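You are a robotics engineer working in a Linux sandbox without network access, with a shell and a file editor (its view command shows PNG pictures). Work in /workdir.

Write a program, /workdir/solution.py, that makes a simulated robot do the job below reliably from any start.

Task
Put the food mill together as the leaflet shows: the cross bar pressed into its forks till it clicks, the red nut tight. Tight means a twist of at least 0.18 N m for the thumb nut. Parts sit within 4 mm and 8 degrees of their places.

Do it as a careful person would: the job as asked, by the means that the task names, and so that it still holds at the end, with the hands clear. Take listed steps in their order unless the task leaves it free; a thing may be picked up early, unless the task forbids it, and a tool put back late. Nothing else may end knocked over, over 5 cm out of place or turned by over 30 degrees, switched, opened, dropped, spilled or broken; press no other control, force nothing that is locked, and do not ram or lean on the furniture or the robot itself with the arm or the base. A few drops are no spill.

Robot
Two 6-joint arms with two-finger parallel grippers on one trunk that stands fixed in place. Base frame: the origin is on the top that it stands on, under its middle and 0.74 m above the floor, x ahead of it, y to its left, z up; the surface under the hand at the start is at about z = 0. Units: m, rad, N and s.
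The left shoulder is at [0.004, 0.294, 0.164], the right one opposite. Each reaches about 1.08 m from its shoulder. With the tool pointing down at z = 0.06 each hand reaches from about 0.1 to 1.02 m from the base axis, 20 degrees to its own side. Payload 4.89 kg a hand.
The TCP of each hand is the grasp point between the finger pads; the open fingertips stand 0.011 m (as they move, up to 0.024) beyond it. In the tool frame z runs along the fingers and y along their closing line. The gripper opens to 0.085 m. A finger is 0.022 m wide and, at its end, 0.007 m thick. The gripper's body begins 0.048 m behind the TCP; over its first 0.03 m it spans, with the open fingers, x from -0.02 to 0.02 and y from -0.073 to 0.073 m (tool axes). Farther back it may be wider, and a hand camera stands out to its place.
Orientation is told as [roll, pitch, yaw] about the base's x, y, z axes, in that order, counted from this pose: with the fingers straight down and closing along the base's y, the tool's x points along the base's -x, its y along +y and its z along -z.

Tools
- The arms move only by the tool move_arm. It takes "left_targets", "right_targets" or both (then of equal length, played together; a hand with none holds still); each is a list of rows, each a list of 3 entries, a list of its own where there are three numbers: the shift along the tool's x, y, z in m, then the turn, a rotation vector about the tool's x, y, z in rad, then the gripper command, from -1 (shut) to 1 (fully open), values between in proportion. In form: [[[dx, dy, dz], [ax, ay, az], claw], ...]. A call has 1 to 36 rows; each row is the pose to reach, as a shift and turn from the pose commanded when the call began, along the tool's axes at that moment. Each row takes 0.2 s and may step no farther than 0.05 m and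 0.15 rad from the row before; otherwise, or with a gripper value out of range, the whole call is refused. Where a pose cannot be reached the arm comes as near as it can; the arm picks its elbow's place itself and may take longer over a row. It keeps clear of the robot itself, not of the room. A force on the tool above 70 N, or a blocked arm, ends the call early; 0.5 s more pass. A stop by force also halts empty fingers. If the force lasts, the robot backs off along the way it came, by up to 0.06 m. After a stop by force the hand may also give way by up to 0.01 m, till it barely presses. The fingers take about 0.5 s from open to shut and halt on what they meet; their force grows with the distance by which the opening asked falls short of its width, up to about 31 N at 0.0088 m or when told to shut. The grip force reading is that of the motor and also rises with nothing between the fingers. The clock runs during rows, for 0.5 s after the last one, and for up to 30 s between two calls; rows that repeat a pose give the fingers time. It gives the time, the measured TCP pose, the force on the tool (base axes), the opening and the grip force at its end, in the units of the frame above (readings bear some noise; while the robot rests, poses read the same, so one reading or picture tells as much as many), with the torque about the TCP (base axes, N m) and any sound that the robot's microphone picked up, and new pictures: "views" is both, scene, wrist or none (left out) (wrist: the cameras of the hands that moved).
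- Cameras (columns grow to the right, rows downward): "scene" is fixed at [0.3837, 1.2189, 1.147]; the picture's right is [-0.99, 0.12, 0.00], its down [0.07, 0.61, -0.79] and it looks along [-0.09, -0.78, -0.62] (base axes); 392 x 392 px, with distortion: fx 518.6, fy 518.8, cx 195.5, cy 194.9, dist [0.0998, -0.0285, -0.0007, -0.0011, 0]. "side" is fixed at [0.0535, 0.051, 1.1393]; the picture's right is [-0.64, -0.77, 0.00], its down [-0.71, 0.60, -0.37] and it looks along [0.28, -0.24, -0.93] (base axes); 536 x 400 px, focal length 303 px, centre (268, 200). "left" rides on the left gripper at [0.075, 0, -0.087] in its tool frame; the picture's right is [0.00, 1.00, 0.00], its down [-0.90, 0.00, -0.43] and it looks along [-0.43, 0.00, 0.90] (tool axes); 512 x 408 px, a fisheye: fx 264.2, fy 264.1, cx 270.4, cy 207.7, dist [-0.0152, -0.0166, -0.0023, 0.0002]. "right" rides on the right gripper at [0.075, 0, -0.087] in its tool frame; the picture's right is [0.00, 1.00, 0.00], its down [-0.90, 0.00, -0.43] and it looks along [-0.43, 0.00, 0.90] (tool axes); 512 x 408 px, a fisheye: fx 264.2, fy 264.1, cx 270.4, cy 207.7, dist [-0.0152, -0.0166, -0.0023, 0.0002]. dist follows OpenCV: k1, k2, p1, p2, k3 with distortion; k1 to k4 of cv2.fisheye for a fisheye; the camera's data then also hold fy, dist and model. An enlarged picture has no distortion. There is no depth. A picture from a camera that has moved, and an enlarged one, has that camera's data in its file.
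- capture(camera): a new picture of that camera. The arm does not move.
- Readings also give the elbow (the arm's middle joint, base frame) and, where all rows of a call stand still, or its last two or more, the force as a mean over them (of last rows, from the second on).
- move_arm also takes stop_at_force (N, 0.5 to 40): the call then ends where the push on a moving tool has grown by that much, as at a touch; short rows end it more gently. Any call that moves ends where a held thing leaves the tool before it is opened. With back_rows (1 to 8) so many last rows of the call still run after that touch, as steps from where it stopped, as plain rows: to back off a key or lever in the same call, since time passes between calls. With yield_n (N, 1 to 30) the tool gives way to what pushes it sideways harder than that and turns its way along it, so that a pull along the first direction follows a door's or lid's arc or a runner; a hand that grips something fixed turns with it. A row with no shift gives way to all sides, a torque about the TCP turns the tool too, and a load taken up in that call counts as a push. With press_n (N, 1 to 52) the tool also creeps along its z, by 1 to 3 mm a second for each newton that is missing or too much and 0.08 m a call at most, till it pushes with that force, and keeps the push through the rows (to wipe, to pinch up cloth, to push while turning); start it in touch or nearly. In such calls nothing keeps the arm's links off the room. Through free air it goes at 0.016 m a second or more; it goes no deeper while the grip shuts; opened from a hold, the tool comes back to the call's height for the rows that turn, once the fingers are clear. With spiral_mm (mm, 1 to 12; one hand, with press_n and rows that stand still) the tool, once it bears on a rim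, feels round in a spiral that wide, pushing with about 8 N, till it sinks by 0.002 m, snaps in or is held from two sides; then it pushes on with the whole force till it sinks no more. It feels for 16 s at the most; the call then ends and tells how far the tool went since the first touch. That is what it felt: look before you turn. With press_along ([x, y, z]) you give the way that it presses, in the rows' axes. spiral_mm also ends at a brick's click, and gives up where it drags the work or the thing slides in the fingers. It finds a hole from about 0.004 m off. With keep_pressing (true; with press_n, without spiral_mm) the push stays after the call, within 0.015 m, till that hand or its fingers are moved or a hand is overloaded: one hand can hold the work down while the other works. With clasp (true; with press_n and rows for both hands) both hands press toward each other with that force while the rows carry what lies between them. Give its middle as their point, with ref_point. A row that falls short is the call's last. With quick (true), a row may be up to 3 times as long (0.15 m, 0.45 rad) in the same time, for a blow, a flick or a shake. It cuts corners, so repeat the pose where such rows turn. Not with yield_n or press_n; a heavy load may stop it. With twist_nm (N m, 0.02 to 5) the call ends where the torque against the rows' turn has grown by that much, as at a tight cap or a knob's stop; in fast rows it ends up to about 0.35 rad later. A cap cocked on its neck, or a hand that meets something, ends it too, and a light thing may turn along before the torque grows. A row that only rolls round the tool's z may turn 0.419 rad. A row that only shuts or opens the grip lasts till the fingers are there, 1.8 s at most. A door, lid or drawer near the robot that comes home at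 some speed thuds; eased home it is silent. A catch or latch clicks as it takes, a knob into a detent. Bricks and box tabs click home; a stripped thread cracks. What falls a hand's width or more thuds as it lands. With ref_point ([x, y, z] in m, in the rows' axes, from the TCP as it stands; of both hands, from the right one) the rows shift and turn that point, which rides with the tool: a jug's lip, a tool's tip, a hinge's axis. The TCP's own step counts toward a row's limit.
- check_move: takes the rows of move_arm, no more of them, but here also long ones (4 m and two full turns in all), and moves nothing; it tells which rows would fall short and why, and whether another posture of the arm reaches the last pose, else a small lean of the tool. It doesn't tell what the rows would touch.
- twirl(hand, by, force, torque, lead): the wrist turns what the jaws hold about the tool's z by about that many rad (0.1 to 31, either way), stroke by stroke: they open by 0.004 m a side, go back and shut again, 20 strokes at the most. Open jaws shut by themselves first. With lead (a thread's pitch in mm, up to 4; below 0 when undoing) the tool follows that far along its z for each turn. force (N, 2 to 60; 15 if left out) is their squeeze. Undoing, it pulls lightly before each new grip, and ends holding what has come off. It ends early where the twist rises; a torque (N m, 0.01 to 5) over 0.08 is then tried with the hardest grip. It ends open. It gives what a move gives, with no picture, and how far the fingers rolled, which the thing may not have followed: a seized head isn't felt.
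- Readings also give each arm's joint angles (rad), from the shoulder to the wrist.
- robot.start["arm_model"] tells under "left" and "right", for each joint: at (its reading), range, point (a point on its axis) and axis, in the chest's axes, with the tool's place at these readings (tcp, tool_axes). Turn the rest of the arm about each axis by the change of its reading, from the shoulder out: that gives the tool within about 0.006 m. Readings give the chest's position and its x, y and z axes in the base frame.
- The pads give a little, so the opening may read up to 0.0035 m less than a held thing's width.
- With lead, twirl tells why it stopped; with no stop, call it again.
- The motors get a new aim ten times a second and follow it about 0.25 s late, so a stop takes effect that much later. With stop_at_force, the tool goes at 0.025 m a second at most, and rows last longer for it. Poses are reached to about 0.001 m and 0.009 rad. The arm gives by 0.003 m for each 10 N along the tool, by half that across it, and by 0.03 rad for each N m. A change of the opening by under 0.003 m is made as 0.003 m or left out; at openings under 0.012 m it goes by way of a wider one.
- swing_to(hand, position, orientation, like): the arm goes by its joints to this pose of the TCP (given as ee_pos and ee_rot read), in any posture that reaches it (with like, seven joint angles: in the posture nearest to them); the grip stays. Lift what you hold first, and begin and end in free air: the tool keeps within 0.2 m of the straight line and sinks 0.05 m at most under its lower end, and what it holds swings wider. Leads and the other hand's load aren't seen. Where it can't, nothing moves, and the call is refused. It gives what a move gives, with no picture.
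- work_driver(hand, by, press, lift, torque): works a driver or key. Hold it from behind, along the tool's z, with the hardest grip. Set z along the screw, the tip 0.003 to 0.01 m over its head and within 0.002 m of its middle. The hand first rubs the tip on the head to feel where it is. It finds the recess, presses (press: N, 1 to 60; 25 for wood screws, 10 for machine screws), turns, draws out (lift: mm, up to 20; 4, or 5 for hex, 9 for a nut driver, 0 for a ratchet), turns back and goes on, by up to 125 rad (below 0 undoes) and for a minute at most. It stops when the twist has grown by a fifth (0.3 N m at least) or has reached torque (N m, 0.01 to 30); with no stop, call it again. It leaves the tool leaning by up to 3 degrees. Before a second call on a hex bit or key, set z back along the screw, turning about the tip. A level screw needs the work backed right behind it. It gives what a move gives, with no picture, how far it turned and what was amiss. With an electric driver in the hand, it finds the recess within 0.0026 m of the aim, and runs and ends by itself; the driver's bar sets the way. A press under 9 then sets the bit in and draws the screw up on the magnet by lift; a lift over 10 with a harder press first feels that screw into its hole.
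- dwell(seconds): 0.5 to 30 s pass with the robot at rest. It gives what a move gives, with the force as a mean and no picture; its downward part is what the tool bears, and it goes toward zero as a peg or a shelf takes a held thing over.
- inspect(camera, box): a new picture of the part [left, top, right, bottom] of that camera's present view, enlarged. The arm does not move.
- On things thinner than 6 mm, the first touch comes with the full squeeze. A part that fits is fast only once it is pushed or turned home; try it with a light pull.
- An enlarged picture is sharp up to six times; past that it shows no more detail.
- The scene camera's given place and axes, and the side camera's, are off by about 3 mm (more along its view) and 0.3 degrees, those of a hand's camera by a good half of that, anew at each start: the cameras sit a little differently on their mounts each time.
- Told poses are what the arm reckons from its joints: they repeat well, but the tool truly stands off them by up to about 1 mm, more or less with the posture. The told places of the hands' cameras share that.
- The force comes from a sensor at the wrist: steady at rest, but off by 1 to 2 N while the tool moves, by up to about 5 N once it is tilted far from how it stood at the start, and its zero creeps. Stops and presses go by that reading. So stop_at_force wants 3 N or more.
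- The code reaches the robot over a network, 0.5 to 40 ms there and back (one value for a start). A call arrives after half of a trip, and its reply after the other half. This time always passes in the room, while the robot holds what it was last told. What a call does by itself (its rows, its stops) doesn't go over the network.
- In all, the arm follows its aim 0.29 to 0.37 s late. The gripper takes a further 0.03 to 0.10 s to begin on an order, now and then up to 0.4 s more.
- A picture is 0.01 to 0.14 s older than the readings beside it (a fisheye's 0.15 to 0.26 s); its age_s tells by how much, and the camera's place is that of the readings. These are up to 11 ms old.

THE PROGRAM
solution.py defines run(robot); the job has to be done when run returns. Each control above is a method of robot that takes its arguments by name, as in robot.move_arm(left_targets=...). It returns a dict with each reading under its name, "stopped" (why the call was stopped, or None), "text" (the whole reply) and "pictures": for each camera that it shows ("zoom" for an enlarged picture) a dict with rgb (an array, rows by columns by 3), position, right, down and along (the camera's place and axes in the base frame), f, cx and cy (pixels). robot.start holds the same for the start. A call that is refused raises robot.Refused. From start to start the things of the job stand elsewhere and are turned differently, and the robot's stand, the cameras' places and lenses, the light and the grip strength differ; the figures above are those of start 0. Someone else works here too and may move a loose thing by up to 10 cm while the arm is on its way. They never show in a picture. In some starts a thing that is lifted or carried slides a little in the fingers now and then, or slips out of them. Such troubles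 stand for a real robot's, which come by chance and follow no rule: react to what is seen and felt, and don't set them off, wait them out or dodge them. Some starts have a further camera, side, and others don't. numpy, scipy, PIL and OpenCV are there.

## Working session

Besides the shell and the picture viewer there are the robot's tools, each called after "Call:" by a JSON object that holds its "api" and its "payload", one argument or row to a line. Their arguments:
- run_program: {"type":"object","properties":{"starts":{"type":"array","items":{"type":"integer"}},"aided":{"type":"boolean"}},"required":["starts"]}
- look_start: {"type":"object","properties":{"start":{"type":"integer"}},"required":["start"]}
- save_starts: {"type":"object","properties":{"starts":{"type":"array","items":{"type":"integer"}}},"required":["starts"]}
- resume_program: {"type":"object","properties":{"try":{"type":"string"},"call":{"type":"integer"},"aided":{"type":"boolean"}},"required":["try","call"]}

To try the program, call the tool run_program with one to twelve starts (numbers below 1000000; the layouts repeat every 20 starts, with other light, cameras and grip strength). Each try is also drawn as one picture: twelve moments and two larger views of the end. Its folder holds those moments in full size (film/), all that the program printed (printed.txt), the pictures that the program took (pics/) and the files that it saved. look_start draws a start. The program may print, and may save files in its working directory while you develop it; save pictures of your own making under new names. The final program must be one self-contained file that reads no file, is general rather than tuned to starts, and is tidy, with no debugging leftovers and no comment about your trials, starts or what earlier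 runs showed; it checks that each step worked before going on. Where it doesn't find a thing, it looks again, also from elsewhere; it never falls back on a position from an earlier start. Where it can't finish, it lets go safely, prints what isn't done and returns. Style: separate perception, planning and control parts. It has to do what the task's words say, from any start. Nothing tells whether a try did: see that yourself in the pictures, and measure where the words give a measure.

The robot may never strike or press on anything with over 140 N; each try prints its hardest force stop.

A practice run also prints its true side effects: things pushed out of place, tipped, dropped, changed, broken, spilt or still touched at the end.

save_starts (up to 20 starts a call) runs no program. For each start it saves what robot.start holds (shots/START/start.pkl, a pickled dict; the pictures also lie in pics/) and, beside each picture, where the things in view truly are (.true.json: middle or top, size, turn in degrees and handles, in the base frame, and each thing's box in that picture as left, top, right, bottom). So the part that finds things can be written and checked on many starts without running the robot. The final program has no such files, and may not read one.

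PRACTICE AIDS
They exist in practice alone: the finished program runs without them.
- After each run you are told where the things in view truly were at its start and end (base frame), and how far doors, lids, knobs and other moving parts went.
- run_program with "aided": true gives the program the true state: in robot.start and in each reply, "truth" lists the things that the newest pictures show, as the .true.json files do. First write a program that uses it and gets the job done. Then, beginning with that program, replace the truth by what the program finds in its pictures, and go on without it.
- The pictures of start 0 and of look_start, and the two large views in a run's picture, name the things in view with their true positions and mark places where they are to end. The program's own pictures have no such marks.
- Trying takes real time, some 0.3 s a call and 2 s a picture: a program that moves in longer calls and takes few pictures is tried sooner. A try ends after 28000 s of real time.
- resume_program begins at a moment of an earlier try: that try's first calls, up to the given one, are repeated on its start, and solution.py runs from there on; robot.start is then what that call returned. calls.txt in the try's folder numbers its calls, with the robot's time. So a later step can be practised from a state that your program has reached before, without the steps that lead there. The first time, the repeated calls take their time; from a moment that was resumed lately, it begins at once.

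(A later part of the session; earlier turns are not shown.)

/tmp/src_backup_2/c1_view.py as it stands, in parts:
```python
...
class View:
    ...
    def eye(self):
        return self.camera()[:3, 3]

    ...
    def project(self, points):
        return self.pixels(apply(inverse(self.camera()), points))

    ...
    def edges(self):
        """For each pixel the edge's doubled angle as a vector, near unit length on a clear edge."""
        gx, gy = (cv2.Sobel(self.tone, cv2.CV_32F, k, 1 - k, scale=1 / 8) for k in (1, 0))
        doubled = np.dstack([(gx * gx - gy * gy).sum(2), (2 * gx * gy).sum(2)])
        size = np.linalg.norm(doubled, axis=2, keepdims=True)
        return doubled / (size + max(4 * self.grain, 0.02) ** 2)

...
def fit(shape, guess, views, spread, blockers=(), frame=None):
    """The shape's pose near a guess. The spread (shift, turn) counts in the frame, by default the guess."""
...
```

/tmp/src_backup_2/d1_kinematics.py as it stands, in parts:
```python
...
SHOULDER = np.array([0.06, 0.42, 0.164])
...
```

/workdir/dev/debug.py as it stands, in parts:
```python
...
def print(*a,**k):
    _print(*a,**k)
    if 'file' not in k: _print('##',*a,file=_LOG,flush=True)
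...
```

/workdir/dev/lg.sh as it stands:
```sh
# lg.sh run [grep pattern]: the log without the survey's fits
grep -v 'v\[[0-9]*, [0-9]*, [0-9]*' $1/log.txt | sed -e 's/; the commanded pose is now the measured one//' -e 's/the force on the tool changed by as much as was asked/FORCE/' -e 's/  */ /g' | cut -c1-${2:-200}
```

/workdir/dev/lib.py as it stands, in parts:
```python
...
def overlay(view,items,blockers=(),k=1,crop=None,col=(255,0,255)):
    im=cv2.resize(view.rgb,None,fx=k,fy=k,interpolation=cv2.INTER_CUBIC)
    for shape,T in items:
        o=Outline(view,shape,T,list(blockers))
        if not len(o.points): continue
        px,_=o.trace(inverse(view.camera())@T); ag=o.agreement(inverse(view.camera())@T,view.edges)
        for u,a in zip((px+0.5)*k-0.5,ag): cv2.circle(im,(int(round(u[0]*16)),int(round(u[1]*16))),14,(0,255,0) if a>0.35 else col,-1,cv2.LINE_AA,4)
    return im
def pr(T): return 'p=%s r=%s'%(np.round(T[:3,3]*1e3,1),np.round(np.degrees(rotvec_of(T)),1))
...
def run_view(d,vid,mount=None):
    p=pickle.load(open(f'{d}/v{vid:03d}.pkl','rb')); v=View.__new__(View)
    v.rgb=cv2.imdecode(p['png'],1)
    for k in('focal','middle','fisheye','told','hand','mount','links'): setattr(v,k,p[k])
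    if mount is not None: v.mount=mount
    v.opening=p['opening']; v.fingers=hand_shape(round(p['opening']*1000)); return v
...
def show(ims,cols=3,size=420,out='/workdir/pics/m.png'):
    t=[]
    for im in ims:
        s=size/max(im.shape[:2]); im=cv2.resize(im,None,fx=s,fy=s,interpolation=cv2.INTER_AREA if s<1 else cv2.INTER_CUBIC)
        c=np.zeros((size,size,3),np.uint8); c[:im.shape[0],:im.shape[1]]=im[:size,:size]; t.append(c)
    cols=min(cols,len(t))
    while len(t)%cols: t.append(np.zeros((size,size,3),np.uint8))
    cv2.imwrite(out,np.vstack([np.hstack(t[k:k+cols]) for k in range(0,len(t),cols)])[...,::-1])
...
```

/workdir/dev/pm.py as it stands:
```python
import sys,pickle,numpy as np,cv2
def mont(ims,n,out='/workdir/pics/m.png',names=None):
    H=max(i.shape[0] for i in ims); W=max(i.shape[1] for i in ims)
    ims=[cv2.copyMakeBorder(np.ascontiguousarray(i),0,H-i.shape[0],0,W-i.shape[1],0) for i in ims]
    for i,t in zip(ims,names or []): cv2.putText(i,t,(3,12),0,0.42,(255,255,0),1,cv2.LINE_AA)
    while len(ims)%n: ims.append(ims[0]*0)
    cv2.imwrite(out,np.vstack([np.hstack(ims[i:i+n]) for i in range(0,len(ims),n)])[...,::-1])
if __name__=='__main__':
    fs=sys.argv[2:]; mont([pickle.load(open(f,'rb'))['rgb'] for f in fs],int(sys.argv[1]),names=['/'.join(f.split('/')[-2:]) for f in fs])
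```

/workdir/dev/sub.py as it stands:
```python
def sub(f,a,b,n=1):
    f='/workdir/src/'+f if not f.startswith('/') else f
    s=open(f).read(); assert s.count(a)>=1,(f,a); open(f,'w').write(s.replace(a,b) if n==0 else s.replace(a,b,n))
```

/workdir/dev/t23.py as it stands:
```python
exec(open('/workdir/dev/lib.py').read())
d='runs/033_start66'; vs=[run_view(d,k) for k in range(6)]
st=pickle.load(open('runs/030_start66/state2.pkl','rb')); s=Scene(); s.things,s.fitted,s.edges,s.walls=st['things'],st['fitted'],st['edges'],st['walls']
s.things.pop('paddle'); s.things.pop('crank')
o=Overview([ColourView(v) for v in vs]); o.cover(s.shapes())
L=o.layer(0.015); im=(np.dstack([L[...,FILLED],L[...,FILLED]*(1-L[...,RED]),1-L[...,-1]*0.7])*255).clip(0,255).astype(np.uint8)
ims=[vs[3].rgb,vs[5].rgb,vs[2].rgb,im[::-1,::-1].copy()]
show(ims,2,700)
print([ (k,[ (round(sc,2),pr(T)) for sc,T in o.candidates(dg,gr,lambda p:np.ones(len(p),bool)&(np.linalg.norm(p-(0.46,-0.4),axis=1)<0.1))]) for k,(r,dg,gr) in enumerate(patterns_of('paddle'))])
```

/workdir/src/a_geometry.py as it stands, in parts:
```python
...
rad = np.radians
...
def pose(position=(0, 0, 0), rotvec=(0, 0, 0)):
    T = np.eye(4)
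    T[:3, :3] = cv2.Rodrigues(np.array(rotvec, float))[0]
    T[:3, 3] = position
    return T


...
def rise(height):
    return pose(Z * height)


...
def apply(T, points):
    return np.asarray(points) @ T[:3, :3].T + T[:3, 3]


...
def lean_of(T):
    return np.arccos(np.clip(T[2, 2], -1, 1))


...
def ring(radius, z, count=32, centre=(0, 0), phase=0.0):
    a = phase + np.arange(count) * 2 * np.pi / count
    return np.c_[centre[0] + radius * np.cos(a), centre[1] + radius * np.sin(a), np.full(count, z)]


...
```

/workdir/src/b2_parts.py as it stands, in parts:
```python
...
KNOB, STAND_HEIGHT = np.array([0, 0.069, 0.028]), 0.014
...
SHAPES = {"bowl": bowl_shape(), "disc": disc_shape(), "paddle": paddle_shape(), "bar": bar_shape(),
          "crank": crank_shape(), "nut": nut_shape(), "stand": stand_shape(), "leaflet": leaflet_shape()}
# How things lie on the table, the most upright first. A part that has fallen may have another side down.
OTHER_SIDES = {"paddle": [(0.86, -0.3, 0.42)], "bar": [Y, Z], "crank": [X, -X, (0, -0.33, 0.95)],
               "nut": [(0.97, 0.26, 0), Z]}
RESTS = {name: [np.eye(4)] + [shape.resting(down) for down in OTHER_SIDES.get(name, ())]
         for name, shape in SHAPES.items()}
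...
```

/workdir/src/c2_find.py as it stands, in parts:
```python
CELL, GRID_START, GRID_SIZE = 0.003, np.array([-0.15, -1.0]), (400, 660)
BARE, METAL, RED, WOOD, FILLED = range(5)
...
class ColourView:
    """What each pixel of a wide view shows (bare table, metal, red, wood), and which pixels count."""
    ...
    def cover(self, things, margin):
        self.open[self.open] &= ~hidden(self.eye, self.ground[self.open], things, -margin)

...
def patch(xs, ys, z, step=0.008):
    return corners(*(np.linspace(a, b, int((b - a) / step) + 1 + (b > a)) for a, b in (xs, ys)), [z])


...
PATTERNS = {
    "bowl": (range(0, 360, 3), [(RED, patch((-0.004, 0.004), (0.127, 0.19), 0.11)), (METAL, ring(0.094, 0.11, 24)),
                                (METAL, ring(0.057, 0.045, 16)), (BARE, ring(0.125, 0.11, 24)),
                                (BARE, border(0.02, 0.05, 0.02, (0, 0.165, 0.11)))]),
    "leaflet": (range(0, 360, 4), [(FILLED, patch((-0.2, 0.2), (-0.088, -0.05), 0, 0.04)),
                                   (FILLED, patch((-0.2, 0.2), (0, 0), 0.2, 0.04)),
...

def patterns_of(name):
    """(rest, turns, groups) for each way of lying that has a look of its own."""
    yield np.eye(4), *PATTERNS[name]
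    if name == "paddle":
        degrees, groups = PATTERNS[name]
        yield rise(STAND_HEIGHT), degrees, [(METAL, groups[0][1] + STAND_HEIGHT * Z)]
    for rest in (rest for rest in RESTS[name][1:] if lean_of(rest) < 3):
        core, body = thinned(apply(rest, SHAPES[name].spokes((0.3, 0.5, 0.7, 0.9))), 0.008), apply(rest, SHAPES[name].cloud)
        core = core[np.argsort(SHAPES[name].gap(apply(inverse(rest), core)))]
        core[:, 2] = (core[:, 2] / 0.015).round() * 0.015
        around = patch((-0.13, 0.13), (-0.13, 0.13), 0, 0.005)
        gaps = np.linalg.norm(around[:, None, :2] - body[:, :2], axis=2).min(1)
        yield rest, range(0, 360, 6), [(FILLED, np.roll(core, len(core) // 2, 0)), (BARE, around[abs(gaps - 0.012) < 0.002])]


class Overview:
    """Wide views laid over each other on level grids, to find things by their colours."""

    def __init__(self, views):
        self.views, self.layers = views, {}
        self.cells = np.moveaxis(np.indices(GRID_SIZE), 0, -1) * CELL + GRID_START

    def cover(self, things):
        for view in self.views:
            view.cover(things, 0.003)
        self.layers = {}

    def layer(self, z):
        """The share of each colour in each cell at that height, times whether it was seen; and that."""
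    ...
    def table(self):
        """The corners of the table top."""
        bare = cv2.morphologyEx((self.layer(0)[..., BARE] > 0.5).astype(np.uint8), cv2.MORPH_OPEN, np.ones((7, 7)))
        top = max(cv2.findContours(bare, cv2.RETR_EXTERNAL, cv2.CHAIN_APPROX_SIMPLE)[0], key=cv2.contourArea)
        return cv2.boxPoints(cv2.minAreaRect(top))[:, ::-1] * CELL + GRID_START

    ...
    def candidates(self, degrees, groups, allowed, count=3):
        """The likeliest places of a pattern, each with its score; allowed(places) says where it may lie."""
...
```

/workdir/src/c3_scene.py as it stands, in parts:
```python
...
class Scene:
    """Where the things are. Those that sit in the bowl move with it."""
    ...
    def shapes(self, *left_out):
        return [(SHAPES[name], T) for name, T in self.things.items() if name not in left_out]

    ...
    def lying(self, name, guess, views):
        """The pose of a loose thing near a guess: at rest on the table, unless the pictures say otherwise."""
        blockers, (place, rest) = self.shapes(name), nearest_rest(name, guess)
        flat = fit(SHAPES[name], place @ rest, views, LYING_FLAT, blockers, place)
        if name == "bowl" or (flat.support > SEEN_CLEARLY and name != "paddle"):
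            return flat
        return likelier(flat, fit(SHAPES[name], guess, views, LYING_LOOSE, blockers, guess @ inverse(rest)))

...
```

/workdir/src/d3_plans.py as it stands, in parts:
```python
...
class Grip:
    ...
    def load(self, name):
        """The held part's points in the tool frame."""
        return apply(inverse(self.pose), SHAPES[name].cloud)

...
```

```bash
cd /workdir; export OMP_NUM_THREADS=1; python dev/t23.py; cat dev/t16.py; sh dev/lg.sh runs/033_start66 200 | head -80
```

```text
[(0, [(np.float64(0.37), 'p=[ 451.3 -408.8    0. ] r=[ 0.  0. 42.]'), (np.float64(0.33), 'p=[ 482.1 -405.2    0. ] r=[ 0.  0. 36.]'), (np.float64(0.3), 'p=[ 434.8 -440.7    0. ] r=[  0.   0. 132.]')]), (1, [(np.float64(0.4), 'p=[ 450.6 -406.8    0. ] r=[ 0.  0. 48.]'), (np.float64(0.34), 'p=[ 480.9 -402.2    0. ] r=[ 0.  0. 24.]'), (np.float64(0.33), 'p=[ 428.8 -428.7    0. ] r=[  0.   0. 132.]')]), (2, [(np.float64(0.44), 'p=[ 431.5 -450.     0. ] r=[  -0.   -0. -144.]'), (np.float64(0.37), 'p=[ 459.7 -395.8    0. ] r=[  0.   0. 108.]'), (np.float64(0.37), 'p=[ 418.6 -421.2    0. ] r=[  -0.   -0. -156.]')])]
# the finder on all first surveys of the whole tries, against the truth of the same layout
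exec(open('/workdir/dev/lib.py').read())
TR={int(d.split('start')[1])%20:survey_truth(d) for d in DIRS}
for d in sys.argv[1:]:
    n=len(next(iter(run_fits(d).values()))['views'])
    vs=[run_view(d,k) for k in range(n)]
    for v in vs: v.links=list(v.links)+FLANGES
    t=time.time(); s=Scene(); miss=s.find_all(list(PATTERNS),vs); tr=TR[int(d.split('start')[1])%20]
    print(d[-7:],'%.0fs'%(time.time()-t),'miss',miss,{n:int(distance(T,tr[n])*1e3) for n,T in s.things.items() if n in tr and distance(T,tr[n])>0.008})
 state1 after c0
> mount paddle
> survey bowl paddle
c1 t240 move l n3 p=[475.9 442.6 71.8] F=[-0.7 -0.4 -2.7] open=84.9 head pan, tilt: [-0.086, 1.15]
c2 t245 move l n20 p=[279.9 120.2 399. ] F=[ 0.3 -0.1 0.2] open=84.9 head pan, tilt: [-0.086, 1.15]
c4 t249 move l n17 p=[359.9 360.1 419.6] F=[ 0. -0.4 -0.6] open=84.9 head pan, tilt: [-0.086, 1.15]
c6 t253 move l n17 p=[330.5 339.5 420.4] F=[ 0.2 0.2 -0.1] open=84.9 head pan, tilt: [-0.086, 1.15]
c8 t256 move l n8 p=[488. 285.3 350.2] F=[-0.2 -0.1 -0.1] open=84.9 head pan, tilt: [-0.086, 1.15]
c9 t257 move r n3 p=[ 488.1 -286.3 350.4] F=[-0.6 0.1 -0.8] open=85.2 head pan, tilt: [-0.086, 1.15]
c10 t260 move r n11 p=[ 279.8 -121. 400.5] F=[ 1.7 -0.4 -0.4] open=85.2 head pan, tilt: [-0.086, 1.15]
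c12 t264 move r n17 p=[ 359.3 -359.8 419.8] F=[-0.4 0.7 -1.7] open=85.2 head pan, tilt: [-0.086, 1.15]
c14 t268 move r n17 p=[ 330.5 -339.8 420.4] F=[ 1.3 -0.7 -0.2] open=85.2 head pan, tilt: [-0.086, 1.15]
> look_into_bowl paddle
c16 t301 move r n8 p=[ 488.3 -285.4 349.7] F=[-0.4 -0.3 -0.5] open=85.2 head pan, tilt: [-0.086, 1.15]
c17 t306 move l n22 p=[346.4 127.4 249.9] F=[ 0.2 -0.2 0.2] open=84.9 head pan, tilt: [-0.086, 1.15]
c18 t308 move l n6 p=[310. 106.5 229.4] F=[ 0.6 -0.1 -0.7] open=84.9 head pan, tilt: [-0.086, 1.15]
c20 t313 move l n22 p=[352.7 106.9 229.2] F=[0. 0.4 0. ] open=84.9 head pan, tilt: [-0.086, 1.15]
c22 t318 move l n22 p=[327.7 140.9 229.5] F=[ 0.6 -0.2 -0.1] open=84.9 head pan, tilt: [-0.086, 1.15]
c23 t320 move l n4 p=[324.5 143.2 228.8] F=[-0.2 -0.4 0.1] open=84.9 head pan, tilt: [-0.086, 1.15]
c25 t343 move l n22 p=[352.7 147.5 303.3] F=[ 0.1 -0.3 0. ] open=84.9 head pan, tilt: [-0.086, 1.15]
c26 t346 move l n9 p=[360.1 150.3 329.6] F=[ 0.1 -0.4 0. ] open=84.9 head pan, tilt: [-0.086, 1.15]
c28 t359 move l n13 p=[360. 149.8 329.8] F=[ 0.6 0.1 -0.3] open=84.9 head pan, tilt: [-0.086, 1.15]
 plan paddle left fit rest [ 0. -0.1] tilt 0 grip [ 0. 0. 80.] 0.2s
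> grasp paddle left
c30 t370 move l n3 p=[360.1 149.7 330.8] F=[ 0.2 0.4 -0.6] open=26.1 head pan, tilt: [-0.086, 1.15]
c31 t376 move l n22 p=[599.8 597. 326. ] F=[ 0.5 -0.5 -0.7] open=26.1 head pan, tilt: [-0.086, 1.15]
c32 t379 move l n12 p=[566.7 782.7 148.4] F=[ 0.2 0. -1.1] open=26.1 head pan, tilt: [-0.086, 1.15]
 fit109 paddle v[11, 12] sup 0.17 p=[593.2 721.5 -0.1] r=[-0. -0. 0.1] | d p=[-2.8 -5.2 -0.1] r=[-0. -0. -6.1]
 fit110 paddle v[11, 12] sup 0.19 p=[597.1 728.9 1.5] r=[-18.5 -9.8 1.9] | d p=[1.9 1.7 0.6] r=[ 2.3 -0. -4.4]
 fit111 paddle v[11] sup 0.04 p=[679.6 706.4 0.1] r=[ 0. 0. 22.1] | d p=[ 0.1 -1.6 0.1] r=[ 0. -0. -1.9]
 fit112 paddle v[11] sup 0.12 p=[681. 705.7 12.1] r=[-2. 0.7 12.2] | d p=[ 1.1 -2.8 12.1] r=[ -1.8 1.1 -11.8]
 fit113 paddle v[11] sup 0.03 p=[683.6 674.4 -0.1] r=[-0. 0. 17.] | d p=[ 1.9 2.8 -0.1] r=[-0. 0. -1.]
 fit114 paddle v[11] sup 0.06 p=[682.8 675.9 -3.9] r=[-5.3 0.1 17.2] | d p=[ 1.6 4.5 -3.9] r=[-5.2 0.9 -0.8]
 fit115 paddle v[11] sup 0.06 p=[689.1 610.6 0.1] r=[ 0. -0. 1.5] | d p=[-1.4 -2.4 0.1] r=[ 0. -0. 1.5]
 fit116 paddle v[11] sup 0.11 p=[687.4 616.2 -16.3] r=[ 5.4 1.1 -7.9] | d p=[ -3.1 3.1 -16.3] r=[ 5.4 1.1 -7.9]
 fit117 paddle v[11] sup 0.05 p=[693.7 490.6 -0.1] r=[-0. -0. 0.1] | d p=[ 0.2 0.6 -0.1] r=[-0. -0. 0.1]
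 fit118 paddle v[11] sup 0.04 p=[693.7 492.5 5.2] r=[-2.5 -1. -0.9] | d p=[ 0.2 2.4 -8.8] r=[-2.5 -1. -0.9]
 fit119 paddle v[11] sup 0.02 p=[694. 583. 0.1] r=[ 0. 0. -0.5] | d p=[ 0.5 -0.1 0.1] r=[ 0. 0. -0.5]
 fit120 paddle v[11] sup 0.04 p=[693.8 583.8 12.9] r=[-1.9 0.1 -0.5] | d p=[ 0.3 0.8 -1.1] r=[-1.9 0.1 -0.5]
 fit121 paddle v[11] sup 0.03 p=[693.1 532.1 -0.1] r=[ 0. -0. 0.2] | d p=[-0.4 0.1 -0.1] r=[ 0. -0. 0.2]
 fit122 paddle v[11] sup 0.03 p=[693.6 533.1 10.9] r=[-2.6 -0.6 -0.7] | d p=[ 0.1 1.1 -3.1] r=[-2.6 -0.6 -0.7]
 fit123 paddle v[11] sup 0.17 p=[686.7 613.2 48.6] r=[-133.1 62. 93.7] | d p=[ 1.8 0.2 -0.2] r=[ 0. -0. 1.2]
 fit124 paddle v[11] sup 0.26 p=[683.7 619. 48.1] r=[-140.1 62.5 85.7] | d p=[ 0.6 -1.3 -6.4] r=[2.2 6.4 3.1]
 fit125 paddle v[11] sup 0.18 p=[670.4 580.6 48.8] r=[142.4 -36.3 -93.7] | d p=[ 0.2 -0.1 -0. ] r=[-0. 0. -1.4]
 fit126 paddle v[11] sup 0.27 p=[662.6 578.1 57.9] r=[153.5 -37.5 -84. ] | d p=[-1.4 -0.4 1.5] r=[-0.3 10.1 -2.7]
 fit127 paddle v[11] sup 0.20 p=[671.4 541.5 48.8] r=[142.1 -32.8 -92.8] | d p=[-0.5 -0.5 -0.1] r=[ 0. -0. 1.2]
 fit128 paddle v[11] sup 0.27 p=[665.9 537.4 56.9] r=[148.8 -33.3 -87.3] | d p=[0.1 1.4 3.4] r=[-0.3 6. 0.5]
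## Trying again: the paddle is gone from its place.
> recover paddle
> free_hands
> survey bowl paddle
c35 t386 move l n3 p=[566.7 782.8 148.4] F=[ 0.3 0. -1.3] open=85.2 head pan, tilt: [-0.086, 1.15]
c36 t391 move l n22 p=[405.7 281.9 418.1] F=[ 0.2 0.2 -0.2] open=85.2 head pan, tilt: [-0.086, 1.15]
c37 t394 move l n8 p=[279.8 119.7 399.3] F=[0. 0. 0.] open=85.2 head pan, tilt: [-0.086, 1.15]
c39 t398 move l n17 p=[360.7 359.8 419.4] F=[ 0.4 -0.3 -0.7] open=85.2 head pan, tilt: [-0.086, 1.15]
c41 t402 move l n17 p=[329.2 340.3 419.7] F=[-0.1 -0.2 0. ] open=85.2 head pan, tilt: [-0.086, 1.15]
c43 t404 move l n8 p=[488.7 285.6 350.8] F=[ 0. -0.4 -0.1] open=85.2 head pan, tilt: [-0.086, 1.15]
c44 t407 move r n11 p=[ 280.3 -119.2 399.3] F=[ 2. -0.9 -0.3] open=85.2 head pan, tilt: [-0.086, 1.15]
c46 t411 move r n17 p=[ 359.7 -359.8 420.1] F=[ 0. 0.7 -1.6] open=85.2 head pan, tilt: [-0.086, 1.15]
c48 t416 move r n17 p=[ 329.8 -340.4 419.8] F=[ 1.7 -0.5 -0.5] open=85.2 head pan, tilt: [-0.086, 1.15]
> look_into_bowl paddle
c50 t444 move r n8 p=[ 489. -285.4 351.5] F=[-0.6 -0.7 -0.5] open=85.2 head pan, tilt: [-0.086, 1.15]
c51 t449 move l n22 p=[347.4 126.7 249.8] F=[ 0.2 0.4 -0.4] open=85.2 head pan, tilt: [-0.086, 1.15]
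c52 t451 move l n6 p=[309.5 107.7 229.2] F=[ 0.3 -0.2 -0.5] open=85.2 head pan, tilt: [-0.086, 1.15]
c54 t456 move l n22 p=[352.9 107.1 229.6] F=[-0.1 -0.2 -0.1] open=85.2 head pan, tilt: [-0.086, 1.15]
c56 t461 move l n22 p=[327.4 140.4 230. ] F=[ 0.4 -0.2 -0.2] open=85.2 head pan, tilt: [-0.086, 1.15]
c57 t462 move l n4 p=[324.4 144.2 228.5] F=[ 0.2 -0.8 -0.3] open=85.2 head pan, tilt: [-0.086, 1.15]
c59 t486 move l n22 p=[353.4 147.7 303.6] F=[ 0.2 -0.4 0. ] open=85.2 head pan, tilt: [-0.086, 1.15]
c60 t489 move l n9 p=[360. 149.9 329.7] F=[-0.2 -0.7 0.1] open=85.2 head pan, tilt: [-0.086, 1.15]
c62 t502 move l n13 p=[360.3 150.1 330.1] F=[ 0.6 -0.4 -0.5] open=85.2 head pan, tilt: [-0.086, 1.15]
 state2 after c63
> mount paddle
 plan paddle left fit rest [ 0. -0.1] tilt 0 grip [ 0. 0. 80.] 0.2s
> grasp paddle left
c64 t513 move l n3 p=[360.3 150.1 330.1] F=[ 0.6 0.2 -0.4] open=26.1 head pan, tilt: [-0.086, 1.15]
c65 t519 move l n22 p=[595.5 612.2 252.9] F=[ 0.2 -0.4 -1.2] open=26.1 head pan, tilt: [-0.086, 1.15]
c66 t521 move l n9 p=[565.4 783.6 148.2] F=[ 0.3 -0.1 -1.1] open=26.1 head pan, tilt: [-0.086, 1.15]
 fit217 paddle v[24, 25] sup 0.14 p=[592.9 725.2 -0.2] r=[ 0. -0. 0.2] | d p=[-2.8 -1.4 -0.2] r=[ 0. -0. -5.1]
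 fit218 paddle v[24, 25] sup 0.22 p=[591.6 723.7 -4.2] r=[-13. -12.2 1.2] | d p=[-5.2 -0.6 -5.6] r=[ 7.9 -1.6 -5.1]
 fit219 paddle v[24] sup 0.17 p=[651.2 731.2 -0. ] r=[-0. 0. 69.6] | d p=[ 5.7 0.8 -0. ] r=[-0. 0. -2.4]
```

View /workdir/pics/m.png

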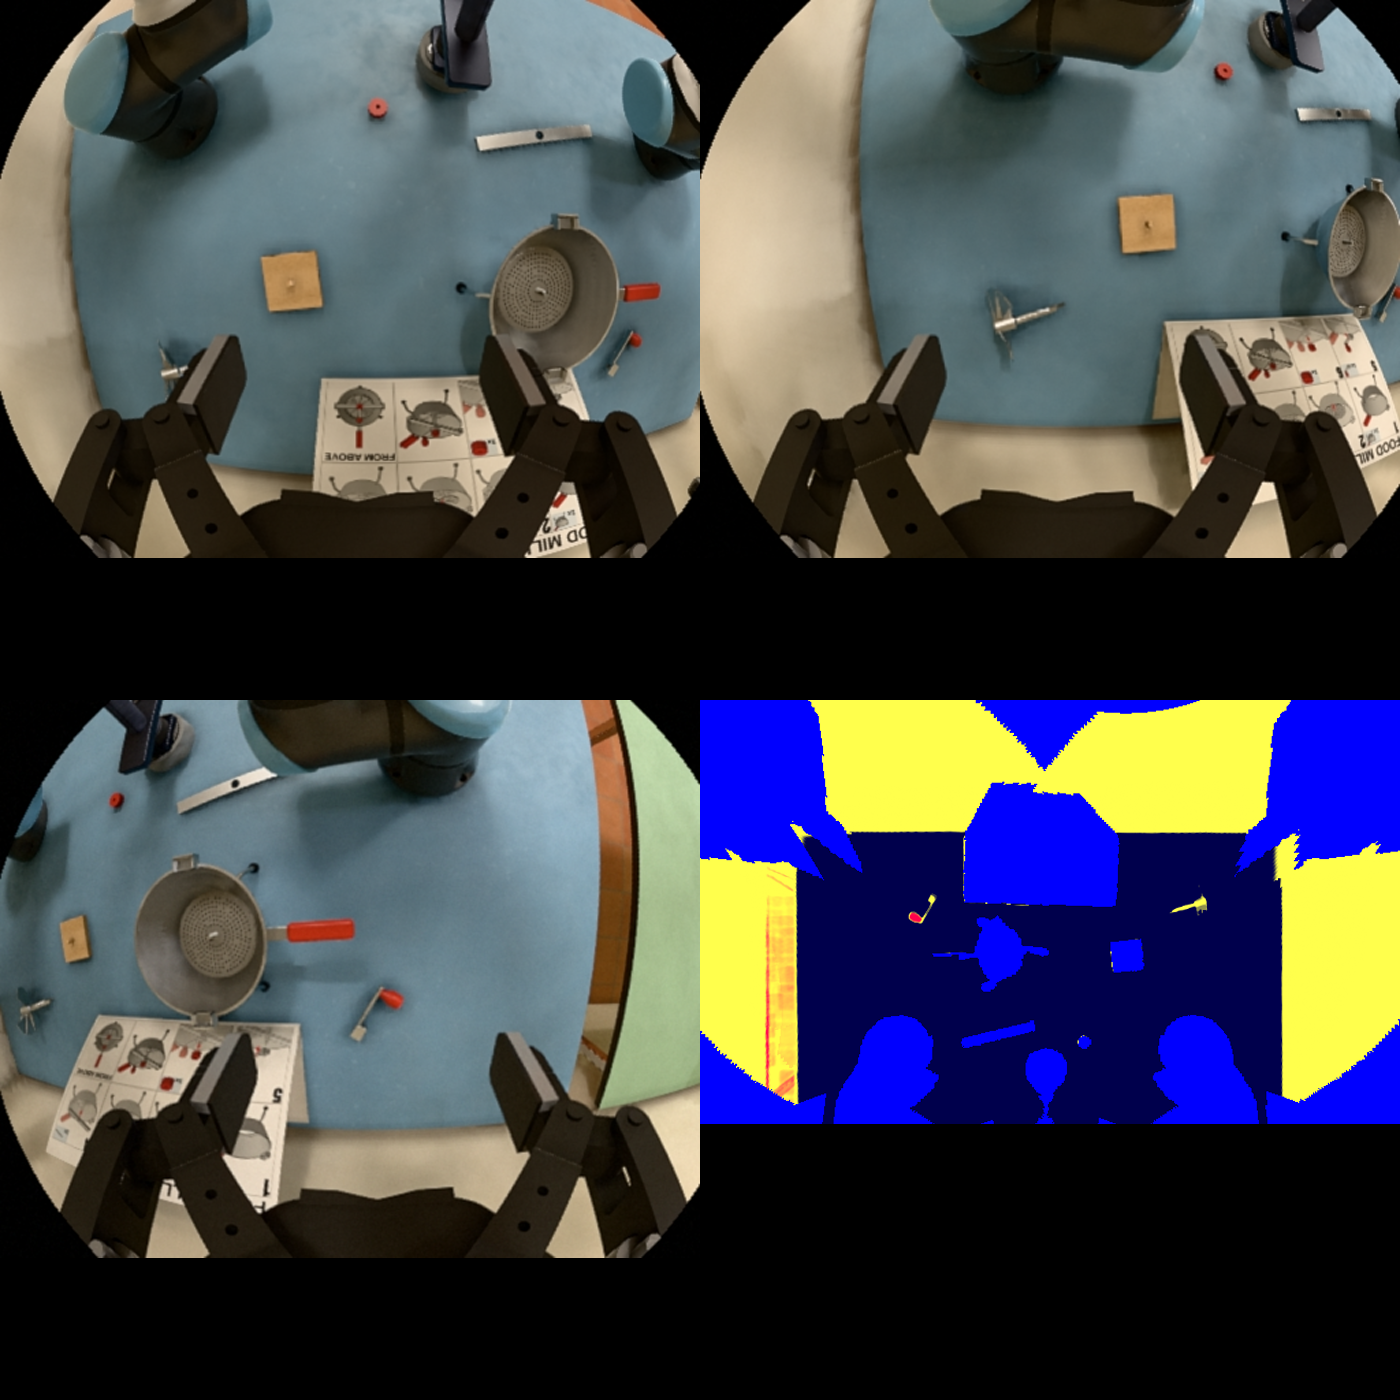

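```bash
cd /workdir; cp -r src /tmp/src_backup_3; cat > /tmp/e1.py <<'E'
exec(open('/workdir/dev/sub.py').read())
f='src/c2_find.py'
s=open(f).read()
a=s.index('def patterns_of(name):'); b=s.index('class Overview:')
s=s[:a]+'''def patterns_of(name):
    """(height, turns, groups) of a thing's patterns; the paddle may also be on its stand."""
    degrees, groups = PATTERNS[name]
    yield 0, degrees, groups
    if name == "paddle":
        yield STAND_HEIGHT, degrees, [(METAL, groups[0][1] + STAND_HEIGHT * Z)]


'''+s[b:]
s+='''
    def blobs(self, allowed, count=3):
        """The middles of the largest patches that aren't bare table."""
        filled = (self.layer(0.015)[..., FILLED] > 0.5) & allowed(self.cells.reshape(-1, 2)).reshape(GRID_SIZE)
        cores = cv2.erode(filled.astype(np.uint8), np.ones((3, 3))) > 0
        labels = cv2.connectedComponents(cv2.dilate(filled.astype(np.uint8), np.ones((5, 5))))[1]
        patches = [self.cells[filled & (labels == label)] for label in np.unique(labels[cores])]
        return [patch.mean(0) for patch in sorted(patches, key=len, reverse=True)[:count]]
'''
open(f,'w').write(s)
sub('src/b2_parts.py','"crank": [X, -X, (0, -0.33, 0.95)],\n               "nut": [(0.97, 0.26, 0), Z]}','"crank": [X, -X], "nut": [(0.97, 0.26, 0), Z]}')
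E
python /tmp/e1.py
cat > dev/t24.py <<'E'
exec(open('/workdir/dev/lib.py').read())
d='runs/033_start66'; vs=[run_view(d,k) for k in range(6)]
st=pickle.load(open('runs/030_start66/state2.pkl','rb')); s=Scene(); s.things,s.fitted,s.edges,s.walls=st['things'],st['fitted'],st['edges'],st['walls']
s.things.pop('paddle'); s.things.pop('crank')
o=Overview([ColourView(v) for v in vs]); o.cover(s.shapes())
def allowed(places):
    return (places @ s.edges[:, :2].T + s.edges[:, 3] > 0.02).all(1)
B=o.blobs(allowed,8); print(B)
for spot in B[:3]:
  for name in ('paddle','crank','nut','bar'):
    t=time.time(); res=[]
    for k,rest in enumerate(RESTS[name]):
        if lean_of(rest)>3: continue
        mid=apply(rest,SHAPES[name].cloud).mean(0)*(1,1,0)
        for yaw in range(0,360,20):
            place=pose((*spot,0),rad(yaw)*Z)
            T=place@pose(-mid)@rest
            r=fit(SHAPES[name],T,vs,(0.008,0.008,0.001,0.004,0.004,0.15),s.shapes(),place)
            res.append((r.support,k,yaw,r.pose))
    res.sort(key=lambda r:-r[0])
    print(spot,name,'%.0fs'%(time.time()-t),[(round(a,2),k,y) for a,k,y,_ in res[:6]],pr(res[0][3]), 'lying %.2f'%s.lying(name,res[0][3],vs).support,flush=True)
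E
export OMP_NUM_THREADS=1; python dev/t24.py
```

```text
[array([ 0.4673, -0.4214]), array([ 0.5884, -0.6555]), array([0.4326, 0.3659]), array([0.4825, 0.3229]), array([0.6574, 0.6886])]
[ 0.4673 -0.4214] paddle 29s [(0.56, 1, 120), (0.56, 1, 100), (0.55, 1, 140), (0.55, 1, 160), (0.55, 1, 80), (0.42, 1, 320)] p=[ 470.1 -445.4   48.5] r=[-84.8  98.8  72.3] lying 0.56
[ 0.4673 -0.4214] crank 71s [(0.65, 1, 200), (0.65, 1, 180), (0.65, 2, 220), (0.65, 1, 220), (0.64, 2, 180), (0.63, 2, 160)] p=[ 464.8 -365.5   11. ] r=[ 121.3   11.2 -121.2] lying 0.65
[ 0.4673 -0.4214] nut 11s [(0.75, 1, 20), (0.73, 1, 0), (0.73, 1, 180), (0.71, 1, 160), (0.71, 1, 340), (0.64, 1, 320)] p=[ 460.3 -414.6   12.3] r=[-29.   85.2   6. ] lying 0.86
[ 0.4673 -0.4214] bar 29s [(0.47, 1, 80), (0.47, 1, 280), (0.47, 1, 140), (0.46, 1, 260), (0.46, 1, 320), (0.46, 1, 100)] p=[ 471.9 -416.1   10. ] r=[-61.8 -79.9  79.9] lying 0.46
[ 0.5884 -0.6555] paddle 15s [(0.56, 1, 260), (0.54, 1, 240), (0.52, 1, 220), (0.49, 1, 40), (0.49, 1, 20), (0.45, 1, 200)] p=[ 592.6 -631.8   48.4] r=[128.1  23.2 -72.3] lying 0.56
[ 0.5884 -0.6555] crank 26s [(0.76, 3, 220), (0.75, 3, 240), (0.72, 3, 200), (0.58, 3, 160), (0.58, 3, 140), (0.56, 0, 120)] p=[ 624.1 -672.4   17. ] r=[  68.2 -156.1  -26.2] lying 0.75
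[ 0.5884 -0.6555] nut 4s [(0.48, 0, 160), (0.47, 0, 0), (0.47, 0, 340), (0.47, 0, 140), (0.47, 0, 180), (0.46, 0, 120)] p=[ 585.  -658.4    0. ] r=[  0.  -0. 160.] lying 0.47
[ 0.5884 -0.6555] bar 17s [(0.8, 1, 40), (0.8, 1, 200), (0.8, 1, 20), (0.8, 0, 20), (0.8, 0, 340), (0.8, 1, 180)] p=[ 584.1 -675.1    9.9] r=[-89.8  -7.1   7. ] lying 0.80
[0.4326 0.3659] paddle 33s [(0.35, 1, 20), (0.3, 1, 320), (0.28, 1, 0), (0.27, 1, 340), (0.27, 1, 300), (0.26, 1, 40)] p=[410.9 355.4  48.3] r=[ 35.1 109.3   2.3] lying 0.35
[0.4326 0.3659] crank 67s [(0.66, 1, 100), (0.66, 1, 40), (0.66, 1, 60), (0.66, 1, 80), (0.61, 0, 60), (0.6, 0, 40)] p=[480.6 315.8   9.6] r=[-47.6  80.7  48.4] lying 0.66
[0.4326 0.3659] nut 10s [(0.7, 1, 300), (0.69, 1, 120), (0.64, 1, 140), (0.64, 1, 320), (0.64, 1, 280), (0.63, 1, 100)] p=[424.6 375.8  12.3] r=[ 19.4  90.8 -42.2] lying 0.70
[0.4326 0.3659] bar 29s [(0.41, 0, 340), (0.4, 0, 140), (0.39, 0, 160), (0.38, 0, 320), (0.37, 1, 340), (0.36, 1, 160)] p=[416.8 346.5  -0.1] r=[  0.   -0.  -29.3] lying 0.40Traceback (most recent call last):
  File "/tmp/e1.py", line 24, in <module>
    sub('src/b2_parts.py','"crank": [X, -X, (0, -0.33, 0.95)],\n               "nut": [(0.97, 0.26, 0), Z]}','"crank": [X, -X], "nut": [(0.97, 0.26, 0), Z]}')
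    ~~~^^^^^^^^^^^^^^^^^^^^^^^^^^^^^^^^^^^^^^^^^^^^^^^^^^^^^^^^^^^^^^^^^^^^^^^^^^^^^^^^^^^^^^^^^^^^^^^^^^^^^^^^^^^^^^^^^^^^^^^^^^^^^^^^^^^^^^^^^^^^^^^^^^^^^^^
  File "<string>", line 3, in sub
FileNotFoundError: [Errno 2] No such file or directory: '/workdir/src/src/b2_parts.py'
```

```bash
cd /workdir; cp /tmp/src_backup_3/*.py src/; cat > /tmp/e1.py <<'E'
exec(open('/workdir/dev/sub.py').read())
f='src/c2_find.py'
s=open(f).read()
a=s.index('\n\ndef patterns_of(name):'); b=s.index('class Overview:')
s=s[:a]+'''# The colours along the core of a part, which show whichever way it lies.
CORES = {"paddle": [(METAL, np.linspace(0.008 * Z, 0.088 * Z, 9))],
         "bar": [(METAL, patch((-0.097, 0.097), (0, 0), 0.005, 0.012))],
         "crank": [(RED, KNOB + ring(0.005, 0, 6)), (METAL, ring(0.005, 0.007, 6)),
                   (METAL, patch((0, 0), (0.016, 0.05), 0.002))],
         "nut": [(RED, ring(0.005, 0.008, 6))]}


def patterns_of(name):
    """(rest, turns, groups) for each way of lying that has a look of its own."""
    degrees, groups = PATTERNS[name]
    yield np.eye(4), degrees, groups
    if name == "paddle":
        yield rise(STAND_HEIGHT), degrees, [(METAL, groups[0][1] + STAND_HEIGHT * Z)]
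    for rest in (rest for rest in RESTS[name][1:] if lean_of(rest) < 3):
        around = patch((-0.13, 0.13), (-0.13, 0.13), 0, 0.005)
        gaps = np.linalg.norm(around[:, None, :2] - apply(rest, SHAPES[name].cloud)[:, :2], axis=2).min(1)
        groups = [(colour, apply(rest, points)) for colour, points in CORES[name]]
        groups = [(colour, np.c_[points[:, :2], points[:, 2].round(2)]) for colour, points in groups]
        yield rest, range(0, 360, 5), groups + [(BARE, around[abs(gaps - 0.012) < 0.002])]


'''+s[b:]
open(f,'w').write(s)
sub('b2_parts.py','"crank": [X, -X, (0, -0.33, 0.95)],\n               "nut": [(0.97, 0.26, 0), Z]}','"crank": [X, -X], "nut": [(0.97, 0.26, 0), Z]}')
E
python /tmp/e1.py
cat > dev/t24.py <<'E'
exec(open('/workdir/dev/lib.py').read())
d='runs/033_start66'
st=pickle.load(open('runs/030_start66/state2.pkl','rb')); s=Scene(); s.things,s.fitted,s.edges,s.walls=st['things'],st['fitted'],st['edges'],st['walls']
s.things.pop('paddle'); s.things.pop('crank')
def allowed(places):
    on=(places @ s.edges[:, :2].T + s.edges[:, 3] > 0.008).all(1)
    return on&(np.linalg.norm(np.c_[places[:, 0], abs(places[:, 1])] - SHOULDER[:2], axis=1) > 0.085)
print(s.edges)
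for ids in (range(6),(5,9,10)):
  vs=[run_view(d,k) for k in ids]
  o=Overview([ColourView(v) for v in vs]); o.cover(s.shapes())
  for name in ('crank','paddle'):
    for k,(rest,dg,gr) in enumerate(patterns_of(name)):
        t=time.time()
        for score,place in o.candidates(dg,gr,allowed):
            r=s.lying(name,place@rest,vs)
            print(name,k,'score %.2f sup %.2f'%(score,r.support),pr(place),'->',pr(r.pose),'%.0fs'%(time.time()-t),flush=True)
E
export OMP_NUM_THREADS=1; python dev/t24.py
```

```text
[[ 1.    -0.     0.     0.15 ]
 [ 0.    -1.     0.     0.716]
 [-1.    -0.     0.     0.684]
 [ 0.     1.     0.     0.682]]
crank 0 score 0.25 sup 0.63 p=[482.3 322.8   0. ] r=[ 0.  0. 60.] -> p=[488.4 325.    0.9] r=[ 0.   0.  59.2] 2s
crank 0 score 0.19 sup 0.43 p=[ 49.1 723.9   0. ] r=[  0.   0. 100.] -> p=[ 45.4 725.4   0.3] r=[  0.  -0. 100.] 3s
crank 0 score 0.17 sup 0.23 p=[ 34.6 752.2   0. ] r=[  0.   0. 130.] -> p=[ 32.9 749.8  -0.1] r=[ -0.   -0.  130.5] 4s
crank 1 score 0.59 sup 0.66 p=[460.3 349.8   0. ] r=[ 0.  0. 60.] -> p=[480.8 315.4   9.8] r=[-47.   80.9  47.7] 2s
paddle 0 score 0.37 sup 0.35 p=[ 451.3 -408.8    0. ] r=[ 0.  0. 42.] -> p=[ 457.9 -404.2   -0.5] r=[ 0.  -0.  39.9] 2s
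paddle 0 score 0.33 sup 0.30 p=[ 482.1 -405.2    0. ] r=[ 0.  0. 36.] -> p=[ 475.  -409.4    0.3] r=[-0.  -0.1 34.3] 3s
paddle 0 score 0.30 sup 0.13 p=[ 434.8 -440.7    0. ] r=[  0.   0. 132.] -> p=[ 438.4 -436.5    0.1] r=[ -0.    0.1 130.7] 5s
paddle 1 score 0.96 sup 0.28 p=[ 551.3 -681.9    0. ] r=[  0.   0. 174.] -> p=[ 549.2 -684.2    4.8] r=[  -2.8   21.7 -176.6] 2s
paddle 1 score 0.95 sup 0.28 p=[ 578.3 -696.9    0. ] r=[  0.   0. 174.] -> p=[ 578.8 -697.9    0.3] r=[ -0.   -0.  171.8] 3s
paddle 1 score 0.94 sup 0.31 p=[ 473.3 -702.9    0. ] r=[  0.   0. 174.] -> p=[ 473.3 -700.4   -4.7] r=[  1.4 -22.8 173.5] 4s
paddle 2 score 0.88 sup 0.55 p=[ 463.1 -399.     0. ] r=[  0.   0. 125.] -> p=[ 471.2 -445.5   48.3] r=[-86.   98.1  72.9] 2s
paddle 2 score 0.80 sup 0.23 p=[ 550.7 -645.5    0. ] r=[  0.   0. -30.] -> p=[ 520.5 -601.8   48.5] r=[ 68.7  93.3 -21.5] 3s
paddle 2 score 0.79 sup 0.30 p=[ 587.2 -645.1    0. ] r=[  0.   0. -25.] -> p=[ 551.6 -608.2   48.8] r=[ 61.9  97.3 -16.5] 4s
crank 0 score 0.42 sup 0.67 p=[485.3 322.8   0. ] r=[ 0.  0. 60.] -> p=[486.7 325.2   0.7] r=[-0.   0.  59.8] 1s
crank 1 score 0.66 sup 0.68 p=[460.3 352.8   0. ] r=[ 0.  0. 60.] -> p=[479.9 314.7  10.1] r=[-46.8  81.   47.5] 1s
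paddle 0 score 0.36 sup 0.25 p=[ 451.3 -408.8    0. ] r=[ 0.  0. 42.] -> p=[ 454.9 -404.9   -0. ] r=[-0.   0.  41.5] 1s
paddle 0 score 0.35 sup 0.24 p=[500.8 714.7   0. ] r=[  0.   0. 108.] -> p=[501.  715.3   0.1] r=[ -0.    0.  107.3] 1s
paddle 0 score 0.33 sup 0.41 p=[ 481.3 -405.8    0. ] r=[ 0.  0. 42.] -> p=[ 475.1 -410.    -9.1] r=[  1.3 -15.1  41.8] 2s
paddle 1 score 0.96 sup 0.61 p=[597.5 730.    0. ] r=[0. 0. 0.] -> p=[597.9 727.1   1. ] r=[-20.9  -8.9   6.1] 1s
paddle 1 score 0.96 sup 0.33 p=[627.5 727.    0. ] r=[0. 0. 0.] -> p=[627.8 726.4  -0.1] r=[-0.  -0.  -0.2] 1s
paddle 1 score 0.96 sup 0.32 p=[657.5 724.    0. ] r=[0. 0. 0.] -> p=[652.6 725.2   5.1] r=[-7.5 -3.1  0.7] 1s
paddle 2 score 0.88 sup 0.57 p=[ 463.1 -399.     0. ] r=[  0.   0. 125.] -> p=[ 472.5 -445.9   48.5] r=[-86.8  97.7  73.4] 1s
paddle 2 score 0.86 sup 0.46 p=[ 608.4 -635.2    0. ] r=[  0.   0. -75.] -> p=[ 612.3 -585.4   49. ] r=[101.3  65.4 -47.1] 2s
paddle 2 score 0.86 sup 0.36 p=[487.8 688.9   0. ] r=[  0.   0. 145.] -> p=[521.2 659.4  62.2] r=[-123.5   89.1   74.3] 2s
```

```bash
cd /workdir; cat > dev/t25.py <<'E'
exec(open('/workdir/dev/lib.py').read())
d='runs/033_start66'
s=Scene(); vs=[run_view(d,k) for k in range(11)]
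P=pose((0.4712,-0.4455,0.0483),rad([-86,98.1,72.9])); C=pose((0.4808,0.3154,0.0098),rad([-47,80.9,47.7]))
ims=[]
for name,T,ids in (('paddle',P,(4,5)),('crank',C,(1,2))):
    for k in ids:
        v=vs[k]; c=v.project(apply(T,SHAPES[name].centre)[None])[0].astype(int)
        for items in ([],[(SHAPES[name],T)]):
            im=overlay(v,items,k=6); ims.append(im[max(c[1]-40,0)*6:(c[1]+40)*6,max(c[0]-40,0)*6:(c[0]+40)*6])
show(ims,4,400)
E
export OMP_NUM_THREADS=1; python dev/t25.py
```

```text
(no output)
```

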